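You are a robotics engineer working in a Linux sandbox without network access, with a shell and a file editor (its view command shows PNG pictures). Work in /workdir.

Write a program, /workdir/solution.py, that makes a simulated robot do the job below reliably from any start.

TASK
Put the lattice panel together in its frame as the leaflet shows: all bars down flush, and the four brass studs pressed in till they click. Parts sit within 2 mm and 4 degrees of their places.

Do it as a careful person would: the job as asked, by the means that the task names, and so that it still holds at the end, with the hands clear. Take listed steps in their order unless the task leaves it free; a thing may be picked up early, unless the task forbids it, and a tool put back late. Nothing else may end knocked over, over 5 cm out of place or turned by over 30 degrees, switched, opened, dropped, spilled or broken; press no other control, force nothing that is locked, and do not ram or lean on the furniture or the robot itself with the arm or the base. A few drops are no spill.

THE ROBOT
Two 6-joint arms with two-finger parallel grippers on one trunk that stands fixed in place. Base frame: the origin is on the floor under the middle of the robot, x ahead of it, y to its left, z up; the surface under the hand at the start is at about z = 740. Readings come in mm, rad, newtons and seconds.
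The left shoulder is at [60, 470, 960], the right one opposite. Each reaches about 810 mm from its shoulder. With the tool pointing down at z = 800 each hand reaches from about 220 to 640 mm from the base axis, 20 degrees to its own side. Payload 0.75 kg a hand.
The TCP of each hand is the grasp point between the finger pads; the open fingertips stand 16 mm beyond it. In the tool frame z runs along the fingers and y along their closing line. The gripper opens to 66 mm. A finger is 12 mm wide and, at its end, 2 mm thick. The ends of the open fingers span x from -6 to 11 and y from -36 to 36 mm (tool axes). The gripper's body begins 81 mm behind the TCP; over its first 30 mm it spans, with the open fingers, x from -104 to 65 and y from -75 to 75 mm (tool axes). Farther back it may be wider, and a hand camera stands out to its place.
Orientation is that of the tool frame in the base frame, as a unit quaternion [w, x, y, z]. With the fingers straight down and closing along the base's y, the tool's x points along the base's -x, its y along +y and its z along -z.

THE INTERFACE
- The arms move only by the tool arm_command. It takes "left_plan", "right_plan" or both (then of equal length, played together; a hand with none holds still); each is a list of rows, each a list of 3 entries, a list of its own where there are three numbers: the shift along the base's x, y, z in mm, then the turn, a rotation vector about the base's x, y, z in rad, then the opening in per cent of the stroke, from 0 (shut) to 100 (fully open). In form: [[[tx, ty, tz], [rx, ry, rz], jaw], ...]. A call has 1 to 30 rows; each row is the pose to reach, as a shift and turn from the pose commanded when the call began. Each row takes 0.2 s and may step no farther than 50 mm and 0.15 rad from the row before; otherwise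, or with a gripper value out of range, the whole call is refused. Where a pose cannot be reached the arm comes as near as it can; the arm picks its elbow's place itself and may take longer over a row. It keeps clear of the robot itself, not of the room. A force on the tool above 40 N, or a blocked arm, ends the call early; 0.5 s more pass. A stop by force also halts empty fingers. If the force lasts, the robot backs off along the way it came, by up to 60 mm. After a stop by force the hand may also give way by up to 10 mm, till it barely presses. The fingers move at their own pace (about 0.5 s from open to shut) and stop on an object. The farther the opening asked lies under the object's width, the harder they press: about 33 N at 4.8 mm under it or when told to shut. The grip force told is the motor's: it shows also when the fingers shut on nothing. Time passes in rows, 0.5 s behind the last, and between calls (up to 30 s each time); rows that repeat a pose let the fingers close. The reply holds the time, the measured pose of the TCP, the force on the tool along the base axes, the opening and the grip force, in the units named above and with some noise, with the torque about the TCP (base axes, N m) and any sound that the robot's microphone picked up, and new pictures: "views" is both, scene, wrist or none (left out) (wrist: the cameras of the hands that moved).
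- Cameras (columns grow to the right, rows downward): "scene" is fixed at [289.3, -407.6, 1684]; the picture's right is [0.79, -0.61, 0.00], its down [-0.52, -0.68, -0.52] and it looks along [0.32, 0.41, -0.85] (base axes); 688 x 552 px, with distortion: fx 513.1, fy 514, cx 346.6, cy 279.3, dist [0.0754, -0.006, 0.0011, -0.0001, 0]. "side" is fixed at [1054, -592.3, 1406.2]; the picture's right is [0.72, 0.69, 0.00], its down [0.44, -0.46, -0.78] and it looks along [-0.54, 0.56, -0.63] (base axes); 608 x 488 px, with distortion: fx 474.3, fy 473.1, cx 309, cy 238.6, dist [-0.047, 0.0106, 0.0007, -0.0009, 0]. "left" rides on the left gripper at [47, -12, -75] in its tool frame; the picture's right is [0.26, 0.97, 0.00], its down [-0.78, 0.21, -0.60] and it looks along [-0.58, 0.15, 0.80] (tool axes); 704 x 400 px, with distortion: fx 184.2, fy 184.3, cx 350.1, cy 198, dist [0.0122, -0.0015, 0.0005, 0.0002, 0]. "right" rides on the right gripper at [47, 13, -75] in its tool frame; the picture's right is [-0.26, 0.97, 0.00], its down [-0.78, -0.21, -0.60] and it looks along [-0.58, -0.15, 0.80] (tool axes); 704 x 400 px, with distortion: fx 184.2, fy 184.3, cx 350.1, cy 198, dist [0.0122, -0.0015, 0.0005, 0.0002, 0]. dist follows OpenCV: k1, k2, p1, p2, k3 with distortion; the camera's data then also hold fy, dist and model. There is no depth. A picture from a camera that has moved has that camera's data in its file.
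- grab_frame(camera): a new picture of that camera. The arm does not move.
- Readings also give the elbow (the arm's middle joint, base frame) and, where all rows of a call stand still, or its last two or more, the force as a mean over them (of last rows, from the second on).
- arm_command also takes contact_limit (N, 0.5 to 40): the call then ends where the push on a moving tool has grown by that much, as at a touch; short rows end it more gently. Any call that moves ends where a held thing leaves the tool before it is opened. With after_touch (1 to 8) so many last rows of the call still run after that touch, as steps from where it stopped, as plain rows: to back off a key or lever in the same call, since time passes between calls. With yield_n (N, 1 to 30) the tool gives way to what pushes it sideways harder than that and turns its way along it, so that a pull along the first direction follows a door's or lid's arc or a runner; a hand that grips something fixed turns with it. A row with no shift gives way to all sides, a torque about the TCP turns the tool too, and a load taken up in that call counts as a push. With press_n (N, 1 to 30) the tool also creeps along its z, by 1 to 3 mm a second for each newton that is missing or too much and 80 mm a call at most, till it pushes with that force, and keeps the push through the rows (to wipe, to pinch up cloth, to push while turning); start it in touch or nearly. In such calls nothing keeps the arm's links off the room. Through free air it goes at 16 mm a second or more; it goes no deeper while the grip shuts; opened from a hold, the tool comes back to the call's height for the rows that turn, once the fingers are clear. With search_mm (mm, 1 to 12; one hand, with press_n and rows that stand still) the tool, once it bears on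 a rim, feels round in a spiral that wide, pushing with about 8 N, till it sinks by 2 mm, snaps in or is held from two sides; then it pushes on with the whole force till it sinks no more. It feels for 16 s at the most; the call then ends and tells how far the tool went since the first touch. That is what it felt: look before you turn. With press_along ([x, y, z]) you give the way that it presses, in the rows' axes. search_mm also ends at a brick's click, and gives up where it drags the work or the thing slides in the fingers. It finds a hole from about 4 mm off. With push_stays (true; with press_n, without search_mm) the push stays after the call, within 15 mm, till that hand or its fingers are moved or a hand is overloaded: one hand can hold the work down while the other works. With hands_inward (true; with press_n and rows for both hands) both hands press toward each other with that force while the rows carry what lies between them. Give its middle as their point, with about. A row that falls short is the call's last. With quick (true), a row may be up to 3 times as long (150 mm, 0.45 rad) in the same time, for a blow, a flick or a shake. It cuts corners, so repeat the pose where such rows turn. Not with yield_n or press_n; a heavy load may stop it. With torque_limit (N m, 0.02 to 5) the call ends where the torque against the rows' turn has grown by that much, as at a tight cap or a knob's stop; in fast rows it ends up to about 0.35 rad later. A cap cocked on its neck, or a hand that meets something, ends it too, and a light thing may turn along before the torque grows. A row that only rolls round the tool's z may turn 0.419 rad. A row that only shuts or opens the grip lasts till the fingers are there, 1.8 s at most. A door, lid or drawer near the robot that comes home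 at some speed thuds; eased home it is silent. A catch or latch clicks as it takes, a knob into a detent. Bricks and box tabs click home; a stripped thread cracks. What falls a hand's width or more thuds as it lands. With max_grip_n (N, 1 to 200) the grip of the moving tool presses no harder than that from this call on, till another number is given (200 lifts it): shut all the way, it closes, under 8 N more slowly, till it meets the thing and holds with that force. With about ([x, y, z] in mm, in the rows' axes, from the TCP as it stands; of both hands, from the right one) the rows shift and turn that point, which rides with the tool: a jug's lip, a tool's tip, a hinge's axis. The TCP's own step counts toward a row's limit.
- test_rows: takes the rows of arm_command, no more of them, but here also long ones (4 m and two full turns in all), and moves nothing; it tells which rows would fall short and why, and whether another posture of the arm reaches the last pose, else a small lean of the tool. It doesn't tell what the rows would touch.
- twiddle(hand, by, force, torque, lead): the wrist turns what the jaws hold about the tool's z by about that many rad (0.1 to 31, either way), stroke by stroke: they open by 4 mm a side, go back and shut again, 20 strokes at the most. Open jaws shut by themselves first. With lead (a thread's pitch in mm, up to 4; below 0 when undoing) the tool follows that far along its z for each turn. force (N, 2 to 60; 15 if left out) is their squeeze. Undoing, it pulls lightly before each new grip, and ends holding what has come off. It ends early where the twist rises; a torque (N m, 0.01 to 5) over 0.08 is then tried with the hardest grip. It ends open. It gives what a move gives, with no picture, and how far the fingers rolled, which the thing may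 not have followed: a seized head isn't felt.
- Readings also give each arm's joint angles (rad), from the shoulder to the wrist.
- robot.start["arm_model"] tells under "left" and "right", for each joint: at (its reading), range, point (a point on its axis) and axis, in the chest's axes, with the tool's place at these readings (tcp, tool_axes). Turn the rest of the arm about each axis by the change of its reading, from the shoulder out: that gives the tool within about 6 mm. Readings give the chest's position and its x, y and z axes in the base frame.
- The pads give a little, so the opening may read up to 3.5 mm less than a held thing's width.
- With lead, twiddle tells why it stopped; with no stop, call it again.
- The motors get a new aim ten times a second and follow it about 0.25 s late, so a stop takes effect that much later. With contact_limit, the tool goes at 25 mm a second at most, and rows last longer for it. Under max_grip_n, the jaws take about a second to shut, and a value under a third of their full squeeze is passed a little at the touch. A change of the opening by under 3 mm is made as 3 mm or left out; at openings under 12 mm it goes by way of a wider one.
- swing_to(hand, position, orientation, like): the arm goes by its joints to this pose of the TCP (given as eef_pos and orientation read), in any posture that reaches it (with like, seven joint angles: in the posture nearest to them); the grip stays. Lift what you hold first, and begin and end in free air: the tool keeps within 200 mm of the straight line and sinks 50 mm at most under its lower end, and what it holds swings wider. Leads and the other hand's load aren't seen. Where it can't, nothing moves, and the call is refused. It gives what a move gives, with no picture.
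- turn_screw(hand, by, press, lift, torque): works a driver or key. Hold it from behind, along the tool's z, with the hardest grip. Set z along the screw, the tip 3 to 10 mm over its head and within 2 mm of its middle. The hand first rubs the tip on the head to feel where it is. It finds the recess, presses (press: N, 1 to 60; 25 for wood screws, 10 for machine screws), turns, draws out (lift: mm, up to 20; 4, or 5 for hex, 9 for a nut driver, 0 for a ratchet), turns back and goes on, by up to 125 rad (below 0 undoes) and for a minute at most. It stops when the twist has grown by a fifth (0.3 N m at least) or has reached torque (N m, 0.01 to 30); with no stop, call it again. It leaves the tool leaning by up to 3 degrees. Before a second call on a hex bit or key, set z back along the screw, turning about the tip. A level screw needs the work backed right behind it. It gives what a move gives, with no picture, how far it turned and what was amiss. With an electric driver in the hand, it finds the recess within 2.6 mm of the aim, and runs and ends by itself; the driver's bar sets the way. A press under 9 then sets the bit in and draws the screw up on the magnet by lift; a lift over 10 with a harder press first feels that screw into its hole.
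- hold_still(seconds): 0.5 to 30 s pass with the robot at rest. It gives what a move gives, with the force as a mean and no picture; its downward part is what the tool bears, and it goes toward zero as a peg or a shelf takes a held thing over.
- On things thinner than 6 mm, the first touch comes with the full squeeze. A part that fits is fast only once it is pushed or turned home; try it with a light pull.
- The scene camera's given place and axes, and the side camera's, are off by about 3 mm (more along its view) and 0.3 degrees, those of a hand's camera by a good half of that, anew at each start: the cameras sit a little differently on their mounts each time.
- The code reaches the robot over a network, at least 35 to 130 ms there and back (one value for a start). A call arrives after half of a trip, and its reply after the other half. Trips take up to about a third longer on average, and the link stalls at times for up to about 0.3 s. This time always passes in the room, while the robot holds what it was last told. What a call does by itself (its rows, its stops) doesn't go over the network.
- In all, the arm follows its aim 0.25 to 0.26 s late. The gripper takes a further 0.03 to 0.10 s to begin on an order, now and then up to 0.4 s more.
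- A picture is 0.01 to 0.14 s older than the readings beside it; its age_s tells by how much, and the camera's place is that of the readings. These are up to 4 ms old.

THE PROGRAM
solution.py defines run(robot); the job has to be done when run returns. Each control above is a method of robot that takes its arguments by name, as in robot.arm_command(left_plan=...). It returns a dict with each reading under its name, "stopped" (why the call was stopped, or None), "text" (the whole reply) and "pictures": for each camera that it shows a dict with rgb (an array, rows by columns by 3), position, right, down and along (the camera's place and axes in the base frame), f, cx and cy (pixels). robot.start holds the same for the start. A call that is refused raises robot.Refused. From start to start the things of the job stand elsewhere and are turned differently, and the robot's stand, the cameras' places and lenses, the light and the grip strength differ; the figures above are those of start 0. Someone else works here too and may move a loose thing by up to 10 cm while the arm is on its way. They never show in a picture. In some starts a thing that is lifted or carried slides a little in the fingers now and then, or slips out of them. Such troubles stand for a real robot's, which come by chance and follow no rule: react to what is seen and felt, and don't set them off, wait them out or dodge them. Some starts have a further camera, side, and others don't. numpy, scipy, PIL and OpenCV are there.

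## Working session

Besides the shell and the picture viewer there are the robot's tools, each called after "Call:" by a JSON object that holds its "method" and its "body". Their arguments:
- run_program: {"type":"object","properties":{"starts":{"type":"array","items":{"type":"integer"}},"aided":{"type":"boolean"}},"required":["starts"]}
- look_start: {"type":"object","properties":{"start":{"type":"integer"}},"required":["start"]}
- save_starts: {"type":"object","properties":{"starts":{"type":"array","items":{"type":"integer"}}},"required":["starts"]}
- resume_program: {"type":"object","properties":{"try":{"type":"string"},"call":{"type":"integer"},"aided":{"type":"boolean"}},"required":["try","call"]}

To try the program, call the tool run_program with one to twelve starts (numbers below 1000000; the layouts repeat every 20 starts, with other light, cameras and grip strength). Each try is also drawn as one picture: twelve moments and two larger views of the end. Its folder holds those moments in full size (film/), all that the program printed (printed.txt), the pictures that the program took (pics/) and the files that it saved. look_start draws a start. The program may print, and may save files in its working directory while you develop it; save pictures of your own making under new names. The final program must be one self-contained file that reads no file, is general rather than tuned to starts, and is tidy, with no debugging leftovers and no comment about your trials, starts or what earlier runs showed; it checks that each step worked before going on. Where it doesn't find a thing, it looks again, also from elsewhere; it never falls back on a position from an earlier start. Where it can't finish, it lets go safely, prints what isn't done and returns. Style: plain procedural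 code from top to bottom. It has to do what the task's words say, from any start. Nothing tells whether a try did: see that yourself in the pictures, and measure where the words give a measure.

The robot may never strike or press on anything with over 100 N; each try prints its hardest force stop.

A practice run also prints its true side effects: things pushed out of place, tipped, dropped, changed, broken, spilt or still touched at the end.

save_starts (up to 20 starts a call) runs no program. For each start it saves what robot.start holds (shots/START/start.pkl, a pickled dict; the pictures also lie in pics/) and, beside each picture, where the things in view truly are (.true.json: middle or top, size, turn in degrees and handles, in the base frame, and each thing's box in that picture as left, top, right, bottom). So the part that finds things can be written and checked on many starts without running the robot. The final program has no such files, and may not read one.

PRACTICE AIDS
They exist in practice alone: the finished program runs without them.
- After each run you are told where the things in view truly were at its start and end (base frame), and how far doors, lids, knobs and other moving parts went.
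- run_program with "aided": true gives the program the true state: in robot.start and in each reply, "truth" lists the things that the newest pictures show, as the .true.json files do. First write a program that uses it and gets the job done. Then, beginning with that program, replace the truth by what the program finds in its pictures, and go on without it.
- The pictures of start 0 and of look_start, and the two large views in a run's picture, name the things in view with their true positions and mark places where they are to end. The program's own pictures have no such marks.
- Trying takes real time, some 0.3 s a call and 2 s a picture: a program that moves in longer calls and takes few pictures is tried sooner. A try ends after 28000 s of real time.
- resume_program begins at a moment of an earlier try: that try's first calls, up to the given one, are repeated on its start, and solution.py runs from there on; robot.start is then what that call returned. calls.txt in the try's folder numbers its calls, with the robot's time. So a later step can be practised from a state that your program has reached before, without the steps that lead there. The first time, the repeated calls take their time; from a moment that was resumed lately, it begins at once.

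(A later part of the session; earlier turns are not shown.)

```bash
cd /workdir; cat src/50_plan.py
```

```text
# ---------------------------------------------------------------- planning

HALF_LENGTH = {"long": INNER[0] + TENON, "short": INNER[1] + TENON, "stud": 0.0}
HOVER = 55.0                    # how high a part is carried over its place
STAND_EDGE = np.array([170.0, 820.0])   # x and z of the front edge of the robot's stand
RELEASE = 3.0                   # how high over its seat a part is let go


def resting(kind, roll=0):
    """The pose of a part that lies on the table, rolled over by so many degrees."""
    pose = pose_of([0, 0, 0], turn(X * np.radians(roll)))
    return raised(pose, TABLE_Z - apply(pose, SHAPES[kind]["points"])[:, 2].min())


def upright(pose):
    return pose[2, 2] > 0.9 and abs(pose[2, 1]) < 0.1


def perched(part):
    """Whether a part is a bar that lies on top of something, if only with one end."""
    return part["kind"] in ("long", "short") and part["pose"][2, 3] > TABLE_Z + HEIGHT / 2 + 2


def hand_pose(tip, heading, lean, roll=0.0):
    """The tool with its fingertips at tip; they point down, ahead by lean and to the left by roll."""
    axes = turn(UP * heading) @ turn(X * roll) @ turn(-Y * lean) @ np.diag([-1.0, 1.0, -1.0])
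    return pose_of(tip - TIP * axes[:, 2], axes)


def hand_points(opening):
    """Points along the fingers and round the gripper's body, in the tool's axes."""
    share = (np.linspace(0, 1, 18) ** 1.6)[:, None, None]
    finger = (FINGER[0][:4] * (1 - share) + FINGER[0][4:] * share).reshape(-1, 3) + [0, opening / 2, 0]
    return np.vstack([finger, finger * [1, -1, 1], block((-110, -20, 70), (-78, 0, 78), (-78,)), block((65,), (-25, 25), (-63,))])


def outline_points(kind):
    shape = SHAPES[kind]
    low, high = shape["low"].min(0), shape["high"].max(0)
    return block(np.linspace(low[0], high[0], 2 + int(high[0] / 6)), (low[1], high[1]), (low[2], high[2]))


def axis_points(part, beyond=0):
    half = HALF_LENGTH[part["kind"]] + beyond
    return apply(part["pose"], np.linspace(-X, X, 1 + int(half)) * half)


def clearance(points, things):
    """The least distance from the points to any of the things."""
    least = 50.0
    for thing in things:
        shape, local = SHAPES[thing["kind"]], apply(inverse(thing["pose"]), points)
        local = local[np.all((local > shape["low"].min(0) - least) & (local < shape["high"].max(0) + least), axis=1), None]
        if len(local):
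            least = min(least, np.linalg.norm(np.maximum(shape["low"] - local, local - shape["high"]).clip(0), axis=2).min())
    return least


def side_holds(rolls, depth, costs):
    """Holds across a bar at one of its teeth, which cost more or less from the near end to the far one.

    A rolled hand tips the bar over to itself as it shuts.
    """
    holds = []
    for k, heading, lean, roll in product(range(-2, 3), (0, np.pi), np.radians(range(0, 41, 5)), np.radians(rolls)):
        ahead, c, s = np.cos(heading), np.cos(roll), abs(np.sin(roll))
        middle = X * (PITCH * k + ahead * (2.4 + 10 * np.sin(lean)))
        tip, opening = middle + UP * (HEIGHT / 2 - depth + 7 * np.sin(lean)), 25.0
        take = pose = hand_pose(tip, heading, lean)
        if roll:
            side = Y * ahead * np.sign(roll)
            normal = side * c + UP * s
            lower = middle - side * (WIDTH / 2 + 2) + UP * (HEIGHT / 2 - depth + 2 * s + 7 * np.sin(lean) * c)
            opening = WIDTH / 2 * c + HEIGHT / 2 * s + 3 - lower @ normal
            take = hand_pose(lower + normal * opening / 2, heading, lean, roll)
            pose = hand_pose(tip + UP * 10 * s, heading, lean)
        holds.append({"take": take, "pose": pose, "opening": opening, "width": WIDTH, "across": Y, "pads": X * PITCH * k,
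                      "cost": costs[2 + round(k * ahead)] + ((lean - 0.3) / 0.3) ** 2 + (roll / 0.25) ** 2 + 2 * bool(roll)})
    return holds


def tooth_holds():
    """Holds along a long bar, with a finger in the notch on either side of a tooth."""
    holds = []
    for k, heading, lean in product(range(-2, 3), (np.pi / 2, -np.pi / 2), np.radians(range(10, 41, 5))):
        pose = hand_pose(X * PITCH * k + Y * np.sin(heading) * (1 + 7 * np.cos(lean)) + UP * (1.5 + 7 * np.sin(lean)), heading, lean)
        holds.append({"take": pose, "pose": pose, "opening": PITCH - NOTCH + 6, "width": PITCH - NOTCH, "across": X,
                      "pads": X * PITCH * k + UP * 6, "cost": 3 + 0.4 * k * k + ((lean - 0.3) / 0.3) ** 2})
    return holds


def head_holds():
    """Holds on the head of a stud from all sides. Up to a lean of 60 degrees the fingers leave its underside free."""
    holds = []
    for heading, lean in product(np.radians(range(0, 360, 15)), np.radians([*range(-170, -40, 10), *range(-40, 60, 5), *range(60, 181, 10)])):
        pose = hand_pose(UP * 5, heading, lean) @ pose_of([-2, 0, 4])
        if abs(lean) < 1.1:
            pose = raised(pose, 2 - apply(pose, FINGER[0][:4])[:, 2].min())
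        holds.append({"take": pose, "pose": pose, "opening": 2 * HEAD_RADIUS + 9, "width": 2 * HEAD_RADIUS, "across": pose[:3, 1],
                      "pads": UP * 6, "cost": min(((lean - 0.3) / 0.3) ** 2, 5 + abs(lean))})
    return holds


def turning_holds(out):
    """Holds on a tooth of a fallen bar, whose teeth point to out: from all sides, but clear of the bar's back."""
    holds, blade = [], np.linspace(FINGER[0][:4], FINGER[0][4:], 140).reshape(-1, 3) * [1, 0, 1]
    for k, heading, lean, depth in product(range(-2, 3), (np.pi / 2, -np.pi / 2), np.radians(range(-170, 181, 10)), (3, -3)):
        pose = hand_pose(X * PITCH * k + 6 * out, heading, lean) @ pose_of([-2, 0, depth])
        points = apply(pose, blade)
        if pose[:3, 2] @ out < 0.7:
            pose = pose_of(out * max(0, 1 - (points[np.abs(points[:, 1]) < WIDTH / 2 + 1] @ out).min())) @ pose
            holds.append({"take": pose, "pose": pose, "opening": PITCH - NOTCH + 6, "width": PITCH - NOTCH, "across": X,
                          "pads": X * PITCH * k + 6 * out, "cost": 3 + 0.6 * k * k - 0.4 * depth})
    return holds


def fetching_holds(kind, roll, height):
    """Holds from above on a part that lies rolled over, with the fingertips this high over the table."""
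    holds, rest = [], resting(kind, roll)
    sides, steps = apply(rest, SHAPES[kind]["points"])[:, 1], range(-2, 3) if HALF_LENGTH[kind] else [0]
    for k, heading, lean in product(steps, (0, np.pi), np.radians((10, 25, 35, 45))):
        tip = [PITCH * k + np.cos(heading) * (2.4 + 7 * np.sin(lean)), (sides.min() + sides.max()) / 2, TABLE_Z + height + 7 * np.sin(lean)]
        pose = inverse(rest) @ hand_pose(tip, heading, lean)
        holds.append({"take": pose, "pose": pose, "opening": np.ptp(sides) + 10, "width": np.ptp(sides), "across": rest[1, :3],
                      "pads": X * PITCH * k, "cost": (4 if HALF_LENGTH[kind] else 12) + 0.6 * k * k + ((lean - 0.3) / 0.3) ** 2})
    return holds


HOLDS = {"long": side_holds([0], 21, (1, 0.3, 0, 1.3, 3)) + tooth_holds(), "short": side_holds([0], 17, (0, 3, 3, 4, 5)), "stud": head_holds()}
ROUGH_HOLDS = {kind: side_holds([-35, -25, -15, 0, 15, 25, 35], 21, (1, 0.3, 0, 1.3, 3)) * (kind != "stud") for kind in HOLDS}
FALLEN_HOLDS = {kind: turning_holds(out) + fetching_holds(kind, 90, 3) + fetching_holds(kind, 180, 11) for kind, out in (("long", UP), ("short", -UP))}
FALLEN_HOLDS["stud"] = HOLDS["stud"] + fetching_holds("stud", STUD_TILT, 1.5)

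# How far rolled over a fallen part is let go on the table, in degrees, and what that costs. It then tips on by itself.
TUMBLES = {"long": {10: 20, 20: 22, 90: 50, 105: 53, 135: 55, 180: 80}, "stud": {STUD_TILT: 20, 90: 35, 105: 45, 180: 80}}
TUMBLES["short"] = TUMBLES["long"]


def strain(arm, tool, things, opening):
    """What it costs to work at this pose of the tool: little when it is well in reach and clear of the things."""
    shoulder = arm["points"][1] + arm["errors"][6:9]
    stretch = max(length(tool[:3, 3] + UP * rise - tool[:3, 2] * arm["forearm"] - shoulder) for rise in (0, HOVER))
    joints = solve(arm, tool) if stretch < 592 else None
    if joints is None or joints[4] < 0.3 or abs(joints[5]) > 2.6:
        return np.inf
    points = apply(tool, hand_points(opening))
    room = min(clearance(points, things), 5 * (points[:, 2].min() - TABLE_Z), -oversteps(things, points)[1] - 20)
    return np.inf if room < 0.5 else (max(0, stretch - 567) / 7) ** 2 + max(0, 5 - room) + 6 * max(0, 0.6 - joints[4]) + 0.1 * joints[5] ** 2


def best_carry(arms, things, part, places, holds):
    """The cheapest way for one hand to take the part to one of the places: (cost, arm, hold, place)."""
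    others = [thing for thing in things if thing is not part]
    best, least = (np.inf, None, None, None), min([np.inf] + [extra for extra, _ in places])
    for hold, arm in product(sorted(holds, key=lambda hold: hold["cost"]), arms):
        if hold["cost"] + least < best[0]:
            cost = hold["cost"] + strain(arm, part["pose"] @ hold["take"], others, hold["opening"])
            for extra, place in places:
                if cost + extra < best[0]:
                    total = cost + extra + strain(arm, raised(place, RELEASE) @ hold["pose"], others, hold["width"] + 7)
                    best = (total, arm, hold, place) if total < best[0] else best
    return best


def turned_ways(kind, place, cost=0.0):
    """All the ways round that a part may lie at a place, each with a cost."""
    return [(cost, nudged(place, np.r_[0, 0, 0, UP * yaw])) for yaw in np.radians(range(0, 360, 15 if kind == "stud" else 180))]


def slots_of(frame, kind):
    """The seats of this kind of part; those of the short bars from the middle outward."""
    if kind == "long":
        return [frame @ pose_of(Y * y) for y in LONG_PLACES]
    if kind == "short":
        return [frame @ flat_pose(x, 0, 0, np.pi / 2) for x in SHORT_PLACES[[3, 2, 1, 0, 4, 5]]]
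    return [frame @ pose_of(corner) for corner in block(*[(half, -half) for half in INNER + RAIL / 2], (HEIGHT / 2,))]


def table_places(things, part, roll=0):
    """Free places on the table between the robot and the frame, for a part that is rolled over by so many degrees."""
    ground, others = raised(things[0]["pose"], -things[0]["pose"][2, 3]), [thing for thing in things if thing is not part]
    places = [ground @ pose_of([x, -INNER[1] - RAIL - gap, 0]) @ resting(part["kind"], roll) for gap in (55, 90, 125, 160) for x in (0, 50, -50, 100)]
    return [place for place in places if clearance(apply(place, outline_points(part["kind"])), others) > 22][:10 if roll else 4]


def relay_places(things, part):
    """Free places to stand a part on its way: a stud in a hole, a bar on the table."""
    others = [thing for thing in things[1:] if thing is not part]
    holes = [hole for hole in slots_of(things[0]["pose"], "stud") if clearance(apply(hole, [UP * HEAD_HEIGHT / 2]), others) > 5]
    return holes if part["kind"] == "stud" else table_places(things, part)


def plan_carry(arms, things, part, slot):
    """The next carry on a part's way to its slot: (cost, arm, hold, place, last).

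    It goes straight there or to a relay; a fallen part may first have to be turned over on the table.
    """
    kind, others = part["kind"], [thing for thing in things if thing is not part]
    best = (np.inf, None, None, None, False)
    if kind == "stud" or upright(part["pose"]):
        best = best_carry(arms, things, part, turned_ways(kind, slot), HOLDS[kind]) + (True,)
        onward = []
        for place in relay_places(things, part) if best[0] > 9 else []:
            cost = best_carry(arms, others, {"pose": place}, turned_ways(kind, slot), HOLDS[kind])[0]
            onward += turned_ways(kind, place, 6 + cost)
        relay = best_carry(arms, things, part, onward, HOLDS[kind] + ROUGH_HOLDS[kind]) + (False,)
        best = relay if relay[0] < best[0] else best
    if best[0] > 30 and not upright(part["pose"]):
        onward = [way for roll, cost in TUMBLES[kind].items() for rank, place in enumerate(table_places(things, part, roll))
                  for way in turned_ways(kind, place, cost + 0.3 * rank)]
        tumble = best_carry(arms, things, part, onward, FALLEN_HOLDS[kind]) + (False,)
        best = tumble if tumble[0] < best[0] else best
    return best


def withdrawn(arm, tool, rise, back):
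    toward = (arm["points"][1] - tool[:3, 3]) * [1, 0.5, 0]
    return pose_of(tool[:3, 3] + UP * rise + toward * back / length(toward), tool[:3, :3])


def oversteps(things, points):
    """How far points lie too low over the parts, too near the robot's stand, and too far behind the frame, where the leaflet leans."""
    _, y, z = apply(inverse(things[0]["pose"]), points).T if things else np.zeros((3, 1))
    return np.array([TABLE_Z + HOVER - 10 - points[:, 2].min(), (STAND_EDGE - points[:, [0, 2]]).min(1).max() + 25,
                     (y - 0.35 * z).max() - INNER[1] - RAIL - 8])


def drawn_back(things, tool, points):
    """The tool shifted straight toward the robot till these points of it lie in front of the leaflet; None if they do."""
    too_far = oversteps(things, apply(tool, points))[2]
    return pose_of(-too_far * things[0]["pose"][:3, 1]) @ tool if too_far > 3 else None


def travel(arm, things, goal, opening=None):
    """Go to a pose over the table by a way on which the hand and its load stay clear. Tells whether it got there.

    Beside the leaflet it doesn't swing, but goes straight in and out.
    """
    load = [apply(thing["grip"], outline_points(thing["kind"])) for thing in things if thing["state"] == "held"]
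    points = np.vstack([hand_points(STROKE)] + load)
    too_low = oversteps(things, apply(tool_pose(arm), points))[0]
    if too_low > 2:
        move(arm, raised(tool_pose(arm), too_low + 8), speed=15)
    way_out, way_in = drawn_back(things, tool_pose(arm), points), drawn_back(things, goal, points)
    if way_out is not None and not move(arm, way_out, speed=20):
        return False
    ends = tool_pose(arm), goal if way_in is None else way_in
    allowed = np.max([oversteps(things, apply(pose, points)) for pose in ends], axis=0).clip(0) + 3
    for rise, back in sorted(product((0, 25, 55, 90, 150), (0, 40, -40, 80, 130, 200)), key=lambda detour: detour[0] + 0.4 * abs(detour[1])):
        goals = [withdrawn(arm, pose, rise, back) for pose in ends] * bool(rise or back) + [ends[1]]
        goals = [pose for pose in goals if pose is ends[1] or solve(arm, pose) is not None]
        for path in (path_through(arm, goals), [solve(arm, pose) for pose in goals]):
            if path and path[-1] is not None:
                way = np.vstack([np.linspace(a, b, 3 + int(12 * np.abs(b - a).max())) for a, b in zip([arm["joints"]] + path, path)])
                if all(np.all(oversteps(things, apply(tool_pose(arm, joints), points)) < allowed) for joints in way):
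                    return drive(arm, path, opening=opening) and (way_in is None or move(arm, goal, speed=20))
    return False


def park(arm, things):
    """Fold the arm away over the stand, where it hides the least of the table."""
    shoulder = arm["points"][1]
    heading = -np.sign(shoulder[1]) * np.radians(60)
    rest = hand_pose(np.r_[shoulder[:2], STAND_EDGE[1] + 90] + turn(UP * heading) @ X * 190, heading, 0.0)
    return length(difference(tool_pose(arm), rest)[:3]) < 40 or travel(arm, things, rest)
```

```bash
cd /workdir; cat src/55_find.py
```

```text
# ---------------------------------------------------------------- finding things

CELL = 2.0
AREA = np.dstack(np.meshgrid(np.arange(170, 900, CELL), np.arange(-600, 640, CELL)))    # the table within reach
COUNTS = {"long": len(LONG_PLACES), "short": len(SHORT_PLACES), "stud": len(HOLDER_PLACES)}
SPINE = {"long": -HEIGHT / 4, "short": HEIGHT / 4}      # the middle of the side of a bar that has no notches
TOP_TONES = {"frame": (-0.2, 0.48), "long": (0.15, 0.7), "short": (0.55, 0.38)}
ON_TABLE = spread_in(np.eye(3), (3, 3, 0, 0, 0, 0.03))


def brass_of(camera):
    """The pixels that show brass, which is yellower than any of the woods, or a highlight on it."""
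    red, green, blue = camera["image"].transpose(2, 0, 1)
    yellow = green - blue - 0.6 * (red - green).clip(0) > 0.068 * (red + green + blue + 0.3)
    highlight = (green > camera["glare"][1] * 0.93) & (cv2.dilate(yellow.astype(np.uint8), np.ones((7, 7))) > 0)
    return ((yellow | highlight) & ~camera["hidden"]).astype(np.float32)


def likeness(camera, kind, level):
    """For each cell of the area: how much the picture shows the colour of this kind at that level."""
    pixels = project(camera, apply(inverse(camera["pose"]), np.dstack([AREA, np.full(AREA.shape[:2], level)])))
    if kind == "stud":
        like = sample(brass_of(camera), pixels)
    else:
        like = np.exp(-0.5 * (((tone(sample(camera["image"], pixels)) - TOP_TONES[kind]) / 0.22) ** 2).sum(2))
    return (like * in_view(camera, pixels)).astype(np.float32)


def top_view(kind, poses):
    """The level of some parts' tops, and weights that count for these tops and against a band round them."""
    reach = int(max(np.abs(apply(pose, SHAPES[kind]["points"])[:, :2]).sum(1).max() for pose in poses) / CELL) + 7
    cells, depth = CELL * np.arange(-reach, reach + 1), 12 if kind == "stud" else 2
    far = cast(UP * (TABLE_Z + 1e4), block(cells, cells, (-1e4,)), [{"kind": kind, "pose": pose} for pose in poses])[0]
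    heights = 1e4 * (1 - far).reshape(len(cells), -1).T
    top = (heights > heights.max() - depth).astype(np.float32)
    band = cv2.dilate(top, np.ones((11, 11), np.uint8)) - cv2.dilate(top, np.ones((5, 5), np.uint8))
    return TABLE_Z + heights.max() - depth / 3, top / top.sum() - 1.8 * band / band.sum()


def sightings(camera, kind, poses, count):
    """Shifts and turns on the table that bring these parts to where the picture looks most like them: (score, pose)."""
    level, weights = top_view(kind, poses)
    like, middle = likeness(camera, kind, level), (len(weights) - 1) / 2
    best, yaws = np.zeros_like(like), np.zeros_like(like)
    for yaw in np.arange(0, 180 if abs(poses[0][2, 2]) > 0.9 else 360, 2.5):
        turned = cv2.warpAffine(weights, cv2.getRotationMatrix2D((middle, middle), -yaw, 1), weights.shape)
        score = cv2.filter2D(like, -1, turned, borderType=cv2.BORDER_CONSTANT)
        yaws[score > best], best = yaw, np.maximum(best, score)
    peaks = np.argwhere((best > 0.25) & (best == cv2.dilate(best, np.ones((9, 9), np.uint8))))
    peaks = sorted(map(tuple, peaks), key=lambda peak: -best[peak])[:count]
    return [(best[peak], flat_pose(*AREA[peak], 0, np.radians(yaws[peak]))) for peak in peaks]


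def missing(things, kind):
    return COUNTS[kind] - sum(thing["kind"] == kind for thing in things)


def find_frame(camera, things):
    """Put the frame first among the things, its y pointing away from the robot."""
    for _, place in sightings(camera, "frame", [resting("frame")], 3):
        pose = place @ resting("frame") @ flat_pose(0, 0, 0, np.pi * (place[0, 1] < 0))
        frame = refit(camera, [], {"kind": "frame", "state": "fixed"}, [pose], ON_TABLE)
        if frame["match"] > 0.45:
            return things.append(frame)


def find_holder(camera, things):
    """Find the holder by the row of studs that stand in it."""
    top = pose_of(UP * (TABLE_Z + HOLDER_HEIGHT))
    row = [top @ pose_of(X * x) for x in HOLDER_PLACES]
    for score, place in sightings(camera, "stud", row, 1):
        guesses = [nudged(place @ top, np.r_[shift, 0, 0, 0]) for shift in block((-7, 0, 7), (-7, 0, 7), (0,))]
        holder = refit(camera, things, {"kind": "holder", "state": "loose"}, guesses, ON_TABLE, (3, 2, 2))
        if score > 0.45 and holder["match"] > 0.45:
            things += [holder] + [{"kind": "stud", "state": "loose", "pose": holder["pose"] @ pose_of(X * x)} for x in HOLDER_PLACES]


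def ray_at(camera, ray, level):
    return camera["pose"][:3, 3] + ray * (level - camera["pose"][2, 3]) / ray[2]


def ground_under(things, points):
    """The level of the highest surface at each of the points."""
    eye = points.mean(0) + UP * 1e5
    return eye[2] + cast(eye, points - eye, things)[0] * (points[:, 2] - eye[2])


def come_to_rest(camera, things, kind, pose):
    """The pose of a bar that the camera sees as this level one, if it lies on the things and has tipped as far as it can."""
    over_ground = pose[2, 3] - apply(pose, outline_points(kind))[:, 2].min()
    ends, shares, slopes = axis_points({"kind": kind, "pose": pose}, -4)[[0, -1]], np.linspace(-1, 1, 100), np.arange(-40, 41)
    for _ in range(2):
        middles = (ground_under(things, np.linspace(*ends, len(shares))) - np.outer(slopes, shares)).max(1)
        levels = middles.min() + over_ground + slopes[middles.argmin()] * shares[[0, -1]]
        ends = np.array([ray_at(camera, end - camera["pose"][:3, 3], level) for end, level in zip(ends, levels)])
    way = (ends[1] - ends[0]) / length(ends[1] - ends[0])
    return pose_of(ends.mean(0), turn(np.cross(pose[:3, 0], way)) @ pose[:3, :3])


def find_bars(camera, things, kind):
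    """Add the bars that are not known yet: upright on the table, unless another way to lie suits clearly better."""
    alike, camera = [thing for thing in things if thing["kind"] == kind], dict(camera, hidden=camera["hidden"].copy())
    for bar in alike:
        hide(camera, apply(bar["pose"], outline_points(kind)), 0)
    guesses = []
    for roll, rise in product((0, 90, 180), (0, HEIGHT / 2, HEIGHT)):
        level = raised(resting(kind, roll), rise)
        for _, place in sightings(camera, kind, [level], 8 if rise else 14):
            rest = come_to_rest(camera, things, kind, place @ level)
            guesses += [rest] * bool(abs(rest[2, 3] - level[2, 3]) < 8)
            for slot in slots_of(things[0]["pose"], kind):
                if roll == rise == 0 and length(difference(place, slot)[:2]) < 12 and abs(place[:3, 0] @ slot[:3, 1]) < 0.06:
                    guesses += [slanted(slot, HALF_LENGTH[kind], heights) for heights in product((0, HEIGHT / 2), repeat=2)]
    bars = [refit(camera, things, {"kind": kind, "state": "loose"}, [guess], ON_TABLE, (3, 2, 2)) for guess in guesses]
    for bar in sorted(bars, key=lambda bar: -support(bar) - 0.05 * upright(bar["pose"]) + 0.03 * perched(bar)):
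        if missing(things, kind) and bar["match"] > 0.55 and bar["seen"] > 25 and not any(same_bar(camera, bar, other) for other in alike):
            things.append(bar)
            alike.append(bar)


def same_bar(camera, bar, other):
    """Whether the camera sees much of a bar where it sees the other."""
    eye = camera["pose"][:3, 3]
    return np.mean(cast(eye, axis_points(bar) - eye, [other])[1] == 0) > 0.3


def find_all(camera, things):
    """Add whatever the picture shows of the frame, the holder and the bars that are not known yet."""
    if not things:
        find_frame(camera, things)
    if things and not any(thing["kind"] == "holder" for thing in things):
        find_holder(camera, things)
    for kind in ("short", "long"):
        if things and missing(things, kind):
            find_bars(camera, things, kind)


def off_ray(camera, ray, pose):
    """How far the head of a stud at this pose is from a ray of the camera."""
    return length(np.cross(apply(pose, UP * HEAD_HEIGHT / 2) - camera["pose"][:3, 3], ray)) / length(ray)


def across_ray(camera, ray):
    """Two steps across the ray that each move it by a millimetre near the table."""
    return np.linalg.svd(ray[None])[2][1:] * ray[2] / (TABLE_Z + 15 - camera["pose"][2, 3])


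def stray_brass(camera, things):
    """Rays to the brass patches of a stud's size that no known stud accounts for, the fullest first."""
    lens, found = np.vstack([np.c_[np.diag(camera["focal"]), camera["centre"]], UP]), []
    patches = cv2.morphologyEx(brass_of(camera).astype(np.uint8), cv2.MORPH_OPEN, np.ones((3, 3)))
    for outline in cv2.findContours(patches, cv2.RETR_EXTERNAL, cv2.CHAIN_APPROX_NONE)[0]:
        rays = cv2.convertPointsToHomogeneous(cv2.undistortPoints(outline.astype(float), lens, np.array(camera["dist"])))[:, 0]
        rays = rays @ camera["pose"][:3, :3].T / np.linalg.norm(rays, axis=1)[:, None]
        ray = (rays.min(0) + rays.max(0)) / 2
        spot = ray_at(camera, ray, TABLE_Z + 15)[:2]
        narrow, wide = sorted(cv2.minAreaRect((rays @ np.linalg.pinv(across_ray(camera, ray))).astype(np.float32))[1])
        known = any(thing["kind"] == "stud" and off_ray(camera, ray, thing["pose"]) < 14 for thing in things)
        if ray[2] < 0 and 7 < narrow and wide < 45 and np.all((spot > AREA[0, 0]) & (spot < AREA[-1, -1])) and not known:
            found.append((-narrow, tuple(ray)))
    return [np.array(ray) for _, ray in sorted(found)]


def stud_guesses(camera, things, ray):
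    """The ways a stud may lie along the ray: on the table or on top of a thing."""
    rests = [flat_pose(0, 0, 0, yaw) @ resting("stud", roll) for roll in (STUD_TILT, 90) for yaw in np.radians(range(0, 360, 20))]
    guesses = []
    for rise in (0, HOLDER_HEIGHT, HEIGHT):
        spot = ray_at(camera, ray, TABLE_Z + rise + HEAD_RADIUS)
        if np.any(np.abs(ground_under(things, spot + block((-5, 0, 5), (-5, 0, 5), (0,))) - TABLE_Z - rise) < 2):
            guesses += [pose_of(np.r_[spot[:2] - 3 * rest[:2, 2], rise]) @ rest for rest in rests + [resting("stud", 180)]]
    return guesses


def brass_cover(camera, things, stud):
    """How well the outline of a stud, which is not among the things, agrees with the brass pixels round it: 0 to 1."""
    eye, steps = camera["pose"][:3, 3], np.arange(-24, 25)
    ray = apply(stud["pose"], UP * HEAD_HEIGHT / 4) - eye
    rays = ray + block(steps, steps, (0,))[:, :2] @ np.linalg.svd(ray[None])[2][1:]
    pixels = project(camera, rays @ camera["pose"][:3, :3])
    both = np.array([cast(eye, rays, [stud] + things)[1] == 0, sample(brass_of(camera), pixels[None])[0]]) * in_view(camera, pixels)
    return both.min(0).sum() / max(both.max(0).sum(), 1)


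def stud_near(camera, things, spot, believed=()):
    """The unknown stud that a close picture shows near the spot, or None. Its outline must cover the brass pixels."""
    rays = [ray for ray in stray_brass(camera, things) if off_ray(camera, ray, pose_of(spot)) < 45]
    if not rays:
        return None
    ray, best = rays[0], (0.62, None)
    holes = slots_of(things[0]["pose"], "stud") + [thing["pose"] @ pose_of(X * x) for thing in things if thing["kind"] == "holder" for x in HOLDER_PLACES]
    guesses = [(0.12, raised(hole, PROUD / 2), spread_in(np.eye(3), (1, 1, 2, 0, 0, 0))) for hole in holes if off_ray(camera, ray, hole) < 8]
    guesses += [(0.03, pose, LYING_STUD) for pose in believed] + [(0, pose, LYING_STUD) for pose in stud_guesses(camera, things, ray)]
    for favour, guess, spread in guesses:
        stud = refit(camera, things, {"kind": "stud", "state": "loose"}, [guess], spread, (5, 3, 2, 2))
        score = favour + brass_cover(camera, things, stud)
        best = (score, stud) if score > best[0] else best
    return best[1]


def viewpoints(arm, things):
    """Poses of the tool from which its camera overlooks the frame and the table on its own side."""
    side, middle = np.sign(arm["points"][1][1]), things[0]["pose"][:3, 3] if things else [560, 0, TABLE_Z]
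    views = ((-120, 110, 130, -30, 10), (-60, 100, 75, -90, 25), (-60, 220, 75, -10, 25), (-150, 330, 170, 0, 10), (-300, 130, 170, -20, 0))
    return [hand_pose(np.add(middle, [x, side * y, z]), side * np.radians(heading), np.radians(lean)) for x, y, z, heading, lean in views]


def make_way(arms, things, busy=None):
    return all([park(arm, things) for arm in arms if arm is not busy])


def displaced(camera, things, thing):
    """Whether the picture shows bare table along the top of a loose bar."""
    if thing["kind"] not in SPINE or thing["state"] != "loose":
        return False
    eye, up = camera["pose"][:3, 3], thing["pose"][:3, 2]
    points = axis_points(thing) + up * [1, 1, 0] * SPINE[thing["kind"]] + UP * (WIDTH / 2 + 3 * abs(up[2]))
    pixels = project(camera, apply(inverse(camera["pose"]), points))
    rgb = sample(camera["image"], pixels[None])[0]
    brightness, redness = tone(rgb).T
    bare = (np.abs(brightness) < 0.35) & (redness < 0.15) & np.all(rgb < camera["glare"], axis=1)
    return np.sum(bare & (cast(eye, points - eye, things)[1] >= 0) & in_view(camera, pixels)) > 6


def search(arms, things, camera):
    """Add the things that the picture shows; where it hints at a stud, look there closely."""
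    find_all(camera, things)
    for hint in stray_brass(camera, things)[:3] if any(thing["kind"] == "holder" for thing in things) else []:
        spot = ray_at(camera, hint, TABLE_Z + 15)
        if missing(things, "stud"):
            arm, _ = reach_over(arms, things, [spot + UP * 20, spot + UP * 35 - X * 50], STROKE)
            stud = arm and stud_near(look(arm, things), things, spot)
            things += [stud] if stud else []


def hide_arm(camera, arm):
    tool = tool_pose(arm)
    places = forward(arm, arm["joints"] + arm["errors"][:6])[2] + arm["errors"][6:9]
    for link, radius in ((places[[1, 2]], 65), (places[[2, 4]], 55), (np.array([places[4], apply(tool, -80 * UP)]), 50)):
        hide(camera, np.vstack([end + radius * lathe([(0.5, -0.9), (1, 0), (0.5, 0.9)], 8) for end in link]), 3)
    hide(camera, apply(tool, hand_points(arm["gap"])), 3)


def survey(arms, things):
    """Check the things in the fixed camera's picture, and find those that are not known."""
    make_way(arms, things)
    camera = camera_of(arms[0]["robot"].grab_frame(camera="scene")["pictures"]["scene"])
    for arm in arms:
        hide_arm(camera, arm)
    things[:] = [thing for thing in things if not displaced(camera, things, thing)]
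    search(arms, things, camera)


def look_round(arms, things):
    """Look with the hands' cameras, while things are missing or an arm has not yet learnt its errors."""
    for arm in arms:
        for view in viewpoints(arm, things):
            wanted = arm["good looks"] < 3 or any(missing(things, kind) for kind in COUNTS)
            if wanted and make_way(arms, things, arm) and travel(arm, things, view, STROKE / 2):
                search(arms, things, look(arm, things))
```

```bash
cd /workdir; cat src/60_bars.py src/70_studs.py src/80_main.py
```

```text
# ---------------------------------------------------------------- taking and setting down

def lift(arm):
    move(arm, raised(tool_pose(arm), 22), speed=12)
    move(arm, raised(tool_pose(arm), HOVER - 22), speed=20)


def holding(arm, part):
    return abs(arm["gap"] - part["hold"]["width"] + 0.9) < 2.5


def forget(things, part):
    things[:] = [thing for thing in things if thing is not part]


def sight(arm, things, part):
    """Look at the part from over it. Tells whether it is found; if not, it is forgotten."""
    believed, camera = part["pose"], look(arm, things)
    if part["kind"] != "stud":
        found = make_sure(camera, things, part) and align(camera, things, part)
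    elif upright(believed):
        found = make_sure(camera, things, part)
    else:
        found = stud_near(camera, [thing for thing in things if thing is not part], believed[:3, 3], [part["pose"]])
        part.update(found or {})
    if not found:
        forget(things, part)
    return bool(found)


def hover(arm, things, part, hold):
    """Bring the hand over the part, and again if that is not where it was believed to be. Tells whether the hand is ready."""
    others = [thing for thing in things if thing is not part]
    for _ in range(3):
        believed = part["pose"]
        if not (travel(arm, things, raised(believed @ hold["take"], HOVER), hold["opening"]) and sight(arm, things, part)):
            return False
        change = difference(part["pose"], believed)
        if length(change[:3]) < 7 and length(change[3:]) < 0.3:
            return True
        if strain(arm, part["pose"] @ hold["take"], others, hold["opening"]) > 6:
            return False
    return False


def take(arm, things, part, hold):
    """Pick the part up. Tells whether it is now in the hand."""
    if not hover(arm, things, part, hold):
        return False
    place, goal = part["pose"], part["pose"] @ hold["take"]
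    above = raised(goal @ pose_of(-8 * UP), 16)
    move(arm, above, speed=25)
    if settle(arm, above, place, (3, 1.2, 3)) and move(arm, goal, speed=15) and settle(arm, goal, place, (1.2, 1.0, 1.2)):
        grip(arm, 0)
        part.update(hold=hold, grip=inverse(tool_pose(arm)) @ goal @ inverse(hold["pose"]))
        if holding(arm, part):
            part["state"] = "held"
        else:
            grip(arm, hold["opening"])
    lift(arm)
    return part["state"] == "held" and holding(arm, part)


def squared(grip, hold):
    """A thing's pose in the tool's axes, once the pads have centred it and turned it flat to themselves."""
    across, pads = grip[:3, :3] @ hold["across"], apply(grip, hold["pads"]) * [1, 0, 1]
    spin = np.cross(across, [0, np.sign(across[1]), 0])
    axes = turn(spin * np.arcsin(length(spin)) / (length(spin) + 1e-12)) @ grip[:3, :3]
    return pose_of(pads - axes @ hold["pads"], axes)


def check_grip(arm, things, part):
    """See how the held part sits in the fingers: it may have slid, and turned between the pads, a stud more freely."""
    camera, others = look(arm, things), [thing for thing in things if thing is not part]
    tool, is_stud = tool_pose(arm), part["kind"] == "stud"
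    believed = tool @ squared(part["grip"], part["hold"])
    pads, play = apply(believed, part["hold"]["pads"]), 0.05 if is_stud else 0.035
    aside = np.cross(pads - camera["pose"][:3, 3], tool[:3, 1])
    spread = carried(believed[:3, 3] - pads) @ spread_in(tool[:3, :3], (1.0, 0.3, 1.0, 0.003, 0.6 * play, 0.003))
    best = (0.5 if is_stud else 0.3, believed)
    for slide, angle in product((-3, 0, 3), play * np.arange(-6, 7)):
        guess = pose_of(slide * aside / length(aside)) @ turned_about(believed, pads, tool[:3, 1] * angle)
        found = refit(camera, things, part, [guess], spread, (2, 2, 2) if is_stud else (4, 3, 2))
        slid = length(apply(found["pose"], part["hold"]["pads"]) - pads)
        turned = length(difference(found["pose"], believed)[3:]) / play
        score = brass_cover(camera, others, found) + 0.1 * found["match"] if is_stud else support(found)
        score -= 0.002 * slid ** 2 + 0.0013 * turned ** 2
        best = (score, found["pose"]) if score > best[0] else best
    part.update(pose=best[1], grip=inverse(tool) @ best[1])


def carry(arm, things, part, place):
    """Bring the held part over the place and see how it sits in the fingers."""
    in_hand = inverse(part["grip"])
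    if not (travel(arm, things, raised(place, HOVER) @ in_hand) and holding(arm, part)):
        return False
    move(arm, raised(place, 38) @ in_hand, speed=16)
    check_grip(arm, things, part)
    return holding(arm, part)


def let_go(arm, part, pose):
    """Open the hand a little and draw it up; out of the notches of a bar that was turned, it first draws back."""
    grip(arm, part["hold"]["width"] + 7)
    if not upright(pose):
        move(arm, tool_pose(arm) @ pose_of(-15 * UP), speed=4, force=TOUCH)
    part.update(state="loose", pose=pose)
    lift(arm)
    return True


def put_down(arm, things, part, place):
    """Set the held part on the table. One that is not upright may tip on, and has to be found again."""
    in_hand = inverse(part["grip"])
    move(arm, raised(place, 12) @ in_hand, speed=20)
    settle(arm, raised(place, 12) @ in_hand, place, (4, 4, 3), HALF_LENGTH[part["kind"]])
    done = move(arm, raised(place, -1) @ in_hand, speed=6, force=TOUCH) and holding(arm, part) and let_go(arm, part, place)
    if done and not upright(place):
        forget(things, part)
    return done


# ---------------------------------------------------------------- the bars

# Heights in a dip: of the leading end at first and once it is in, and of the trailing end meanwhile.
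DIPS = {"long": (19, 2, 25), "short": (25, 6, 42)}


def slanted(slot, half, heights, shift=0.0):
    """A bar over its slot with its two ends (at -half and at half) at these heights, shifted along itself."""
    return slot @ pose_of([shift, 0, np.mean(heights)], turn(Y * np.arcsin((heights[0] - heights[1]) / (2 * half))))


def end_offsets(bar, slot):
    """How far aside of its seat and how high over it the two ends of a bar are."""
    return apply(inverse(slot) @ bar["pose"], np.array([-X, X]) * HALF_LENGTH[bar["kind"]])[:, 1:].T


def rocked(arm, tool, pivot, angle):
    """The tool turned by the wrist alone, so that a point in its axes stays where it is."""
    wrist, pivot = apply(tool, [-UP * arm["forearm"], pivot])
    return turned_about(tool, wrist, (pivot - wrist) * angle / length(pivot - wrist))


def dip(arm, bar, slot, sway):
    """Wiggle one end of the bar into its pocket, slide it against the pocket's back and wiggle the other end in.

    A long bar goes in with the end far from the fingers first; a short one with the near end, so that
    the crossings guide the rest of it one after the other.
    """
    half, far = HALF_LENGTH[bar["kind"]], 1 if bar["hold"]["pads"][0] + 20 * bar["hold"]["pose"][0, 0] < 0 else -1
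    end, (first, low, high) = far if bar["kind"] == "long" else -far, DIPS[bar["kind"]]
    leading, trailing = apply(bar["grip"], np.array([X, -X]) * end * half)
    stairs = list(zip(np.linspace(16, 7, 8), sway * np.array([0, 1, -1, 1, -1, 1, -1, 0])))
    push = 2.5 * end * slot[:3, 0]

    def goal(heights, shift):
        return slanted(slot, half, heights[::-end], end * shift) @ inverse(bar["grip"])

    move(arm, goal((first, high + 3), -4), speed=12)
    settle(arm, goal((first, high + 3), -4), slot, (1.5, 1.2, 2.5), half)
    way = [rocked(arm, goal((height, high), -4), trailing, angle) for height, angle in stairs]
    move(arm, *way, goal((low, high), -4), speed=2.4, force=TOUCH)
    move(arm, goal((low, high), 0), speed=2, force=push)
    shift = np.clip(end * (inverse(slot) @ tool_pose(arm) @ bar["grip"])[0, 3], -2, 2)
    way = [rocked(arm, goal((low + 1, height), shift), leading, angle) for height, angle in stairs]
    move(arm, *way, goal((1, 2), shift), speed=2.4, force=push)
    move(arm, goal((0, 0), shift), speed=2, force=TOUCH)


def seat_bar(arm, things, bar, slot):
    """Lower the held bar into its slot. Tells whether both ends have entered; if not, the bar is lifted clear again."""
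    for sway in (0.018, -0.024, 0.028):
        dip(arm, bar, slot, sway)
        check_grip(arm, things, bar)
        asides, heights = end_offsets(bar, slot)
        if holding(arm, bar) and np.all((heights < 8) | (heights < HEIGHT / 2 - 0.7) & (np.abs(asides) < CHAMFER)):
            return True
        move(arm, raised(tool_pose(arm), 24), speed=12)
        if not holding(arm, bar) or length(difference(bar["grip"], inverse(bar["hold"]["pose"]))[3:]) > 0.1:
            break
    return False


def inspect(arms, things, bar, slot):
    """Look from the side at a bar that lies in or on its slot: the heights of its ends; None if no hand sees it there."""
    half = HALF_LENGTH[bar["kind"]]
    guesses = [slanted(slot, half, heights) for heights in product((0, HEIGHT / 2), repeat=2)]
    for arm in sorted(arms, key=lambda arm: length(difference(tool_pose(arm), slot)[:3])):
        heading = -np.sign(arm["points"][1][1]) * np.radians(50)
        view = hand_pose(slot[:3, 3] + turn(UP * heading) @ [-80, 0, 105], heading, np.radians(35))
        if make_way(arms, things, arm) and travel(arm, things, view):
            found = refit(look(arm, things), things, bar, guesses, spread_in(slot[:3, :3], (0.5, 0.3, 2, 0, 0.015, 0.002)))
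            if found["match"] > 0.45:
                bar["pose"] = found["pose"]
                return end_offsets(bar, slot)[1]
    return None


# ---------------------------------------------------------------- the studs

# Where the pin is aimed, try after try: ahead of the hole and to its left. A pin that misses slides ahead.
PIN_AIMS = ((-0.7, 0), (-0.7, 0), (-2.0, 0), (-0.7, 1.2), (-0.7, -1.2), (0.7, 0), (-3.2, 0), (2.0, 0))


def righted(arm, things, stud, hole):
    """The axes of the tool that hold the stud as upright over the hole as the arm can; None if it leans too much."""
    planned, others = hole @ stud["hold"]["pose"], [thing for thing in things if thing is not stud]
    spin = difference(hole @ inverse(stud["grip"]), planned)[3:]
    for share in (1, 0.75, 0.5, 0.25, 0):
        tool = turned_about(planned, apply(hole, stud["hold"]["pads"]), share * spin)
        if (1 - share) * length(spin) < 0.2 and strain(arm, raised(tool, RELEASE), others, stud["hold"]["width"] + 7) < np.inf:
            return tool[:3, :3]
    return None


def seat_stud(arm, things, stud, hole):
    """Lower the held stud till its pin is in the hole. Tells whether it went in; if not, it is lifted clear again."""
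    for ahead, left in PIN_AIMS:
        axes = righted(arm, things, stud, hole)
        if axes is None:
            break
        tip, pads = apply(stud["grip"], [-UP * PIN_LENGTH, stud["hold"]["pads"]]) @ axes.T
        forward_way = np.cross(axes[:, 1], UP)
        aim = pose_of(hole[:3, 3] + ahead * forward_way + left * axes[:, 1] - tip, axes)
        move(arm, raised(aim, 4), speed=12)
        settle(arm, raised(aim, 4), raised(hole, 4), (0.7, 0.7, 2))
        move(arm, raised(aim, -7), speed=4, force=TOUCH)
        if (tool_pose(arm) @ stud["grip"])[2, 3] - hole[2, 3] < PIN_LENGTH - 3.5:
            move(arm, pose_of(apply(hole, stud["hold"]["pads"] + UP * RELEASE) - pads, axes), speed=4, force=TOUCH)
            if holding(arm, stud) and (tool_pose(arm) @ stud["grip"])[2, 3] - hole[2, 3] < 8:
                return True
        move(arm, raised(aim, 16), speed=8)
        if not holding(arm, stud):
            break
        check_grip(arm, things, stud)
    return False


# ---------------------------------------------------------------- pressing home

def pressing_pose(arm, things, spot):
    """The best pose in which the shut fingertips touch the spot from above: (cost, pose)."""
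    ray, best = spot - arm["points"][1], (np.inf, None)
    for lean in np.radians(range(10, 47, 4)):
        pose = hand_pose(spot, np.arctan2(ray[1], ray[0]), lean) @ pose_of(-7 * X)
        cost = strain(arm, raised(pose, 6), things, 0) + (lean / 0.3) ** 2
        best = (cost, pose) if cost < best[0] else best
    return best


def reach_over(arms, things, spots, opening=0):
    """Bring the fingertips over the first of the spots that a hand reaches: that arm, and its pose to touch the spot."""
    for spot in spots:
        _, goal, arm = min((pressing_pose(arm, things, spot) + (arm,) for arm in arms), key=lambda choice: choice[0])
        if goal is not None and make_way(arms, things, arm) and travel(arm, things, raised(goal, 40), opening):
            return arm, goal
    return None, None


def press(arm, goal, forces):
    """Touch down at the goal and push harder step by step, keeping the fingertips on the spot. Tells whether it clicked."""
    clicks, spot = arm["clicks"], apply(goal, UP * TIP)
    move(arm, raised(goal, 4), speed=15)
    settle(arm, raised(goal, 4), pose_of(spot), (1, 1, 2))
    move(arm, raised(goal, -1), speed=3, force=TOUCH)
    joints, back = arm["joints"], np.zeros(3)
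    for force in forces:
        push = effort(arm, joints, back - UP * force)
        played = send(arm, [joints - sag(arm, joints) + push + 0.7 * push.clip(-FRICTION, FRICTION)] * 3)
        slip = (apply(tool_pose(arm), UP * TIP) - spot) * [1, 1, 0]
        if arm["clicks"] > clicks or not played or length(slip) > 6:
            break
        back -= 0.8 * slip
    send(arm, [joints - sag(arm, joints)] * 2)
    lift(arm)
    return arm["clicks"] > clicks


def finish_bar(arms, things, bar, slot):
    """See that a bar in its slot is flush, and press its higher end down if it is not. Tells whether it is."""
    for presses in range(3):
        heights = inspect(arms, things, bar, slot)
        if heights is None:
            forget(things, bar)
            return False
        if heights.max() < (3 if presses else 1.8):
            return True
        if presses == 2 or heights.max() > HEIGHT / 2 + 3:
            return False
        way = np.sign(heights[1] - heights[0]) * PITCH * X
        teeth_in = np.arange(HALF_LENGTH[bar["kind"]] // PITCH, -1, -1)
        arm, goal = reach_over(arms, things, apply(bar["pose"], np.outer(teeth_in, way) + UP * HEIGHT / 2))
        if arm:
            look(arm, things)
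            press(arm, goal, (5, 10, 15))


def finish_stud(arms, things, stud, hole):
    """Press a stud that stands in its hole till it clicks. Tells whether it is home."""
    for presses in range(3):
        arm, goal = reach_over(arms, things, [apply(hole, UP * (PROUD + HEAD_HEIGHT))])
        if arm is None:
            return False
        guesses = [raised(hole, height) for height in (0, PROUD, 8)]
        found = refit(look(arm, things), things, stud, guesses, spread_in(np.eye(3), (0.3, 0.3, 2, 0, 0, 0)))
        if found["match"] < 0.45:
            forget(things, stud)
            return False
        height = found["pose"][2, 3] - hole[2, 3]
        if presses and height < 0.45 * PROUD or press(arm, raised(goal, max(height - PROUD, 0)), range(8, 41, 4)):
            return True
    return False


# ---------------------------------------------------------------- the job

def steps_of(things):
    """The slots to fill, in order: (kind, slot).

    A second round over the short bars sees that they are all still flush. The studs go first to the holes
    that are far from them.
    """
    frame, studs = things[0]["pose"], [thing["pose"][:3, 3] for thing in things if thing["kind"] == "stud"] or [np.zeros(3)]
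    shorts = slots_of(frame, "short")
    holes = sorted(slots_of(frame, "stud"), key=lambda hole: -length(hole[:3, 3] - studs[-1] * [0, 1, 1]))
    return [(kind, slot) for kind, slots in (("long", slots_of(frame, "long")), ("short", shorts + shorts[::-1]), ("stud", holes)) for slot in slots]


def lower_into(arm, things, part, place, last):
    """Set the held part down at the place and let go. Tells whether it got there."""
    if not carry(arm, things, part, place):
        return False
    if part["kind"] == "stud" and upright(place):
        return seat_stud(arm, things, part, place) and let_go(arm, part, raised(place, PROUD))
    if last:
        return seat_bar(arm, things, part, place) and let_go(arm, part, place)
    return put_down(arm, things, part, place)


def set_aside(arm, things, part, origin):
    """Free the hand of a part that could not be placed: at a relay or where it came from, else laid on the table."""
    kind, others = part["kind"], [thing for thing in things if thing is not part]

    def cost(place):
        return strain(arm, raised(place, RELEASE) @ inverse(part["grip"]), others, part["hold"]["width"] + 7)

    for spots in (relay_places(things, part) + [origin], table_places(things, part, min(TUMBLES[kind]))):
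        places = [min((way for _, way in turned_ways(kind, spot)), key=cost) for spot in spots]
        for place in sorted(places, key=cost)[:2]:
            if cost(place) < np.inf and holding(arm, part) and lower_into(arm, things, part, place, False):
                return
    if holding(arm, part):
        points = apply(tool_pose(arm) @ part["grip"], outline_points(part["kind"]))
        drop = next(d for d in range(1000) if points[:, 2].min() - d < TABLE_Z or clearance(points - UP * d, others) < 1)
        move(arm, raised(tool_pose(arm), -drop), speed=8, force=TOUCH)
    let_go(arm, part, tool_pose(arm) @ part["grip"])
    forget(things, part)


def bring(arms, things, kind, slot):
    """Take a loose part one carry nearer to the slot. One that lies in the way, on the frame or on others, goes first."""
    parts = [thing for thing in things if thing["kind"] == kind and thing["state"] == "loose"]
    in_the_way = [part for part in parts if perched(part) or kind != "stud" and clearance(axis_points(part), things[:1]) < HEIGHT]
    plans = [plan_carry(arms, things, part, slot) + (part,) for part in in_the_way or parts]
    _, arm, hold, place, last, part = min(plans + [(1e3, None, None, None, None, None)], key=lambda plan: plan[0])
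    if arm is None:
        look_round(arms, things)
    elif make_way(arms, things, arm):
        origin = part["pose"]
        if not (take(arm, things, part, hold) and lower_into(arm, things, part, place, last)):
            hold["cost"] += 1.5
        if part["state"] == "held":
            set_aside(arm, things, part, origin)


def finish(arms, things, kind, slot):
    """If a part lies in the slot, see that it is home there. Tells whether it is."""
    for part in things:
        offset = inverse(slot) @ part["pose"]
        if part["kind"] == kind and length(offset[:2, 3]) < 5 and offset[2, 2] > 0.95 and (kind == "stud" or abs(offset[0, 0]) > 0.99):
            part["state"] = "loose"
            if (finish_stud if kind == "stud" else finish_bar)(arms, things, part, slot):
                part.update(state="home", pose=slot)
            return part["state"] == "home"
    return False


def fill(arms, things, kind, slot):
    """Bring a part of this kind home in the slot, carry by carry. Tells whether that was done."""
    for _ in range(14):
        if finish(arms, things, kind, slot):
            return True
        survey(arms, things)
        bring(arms, things, kind, slot)
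    return finish(arms, things, kind, slot)


def run(robot):
    arms, things = [arm_of(robot, hand) for hand in HANDS], []
    for arm in arms:
        take_control(arm)
    survey(arms, things)
    look_round(arms, things)
    done = bool(things) and all(fill(arms, things, kind, slot) for kind, slot in steps_of(things))
    make_way(arms, things)
    if done:
        print("Done: all bars are flush and the four studs have clicked.")
    else:
        home = [thing["kind"] for thing in things if thing["state"] == "home"]
        left = [COUNTS[kind] - home.count(kind) for kind in ("long", "short", "stud")]
        print("Not done: {} long bars, {} short bars and {} studs are not home.".format(*left))
```

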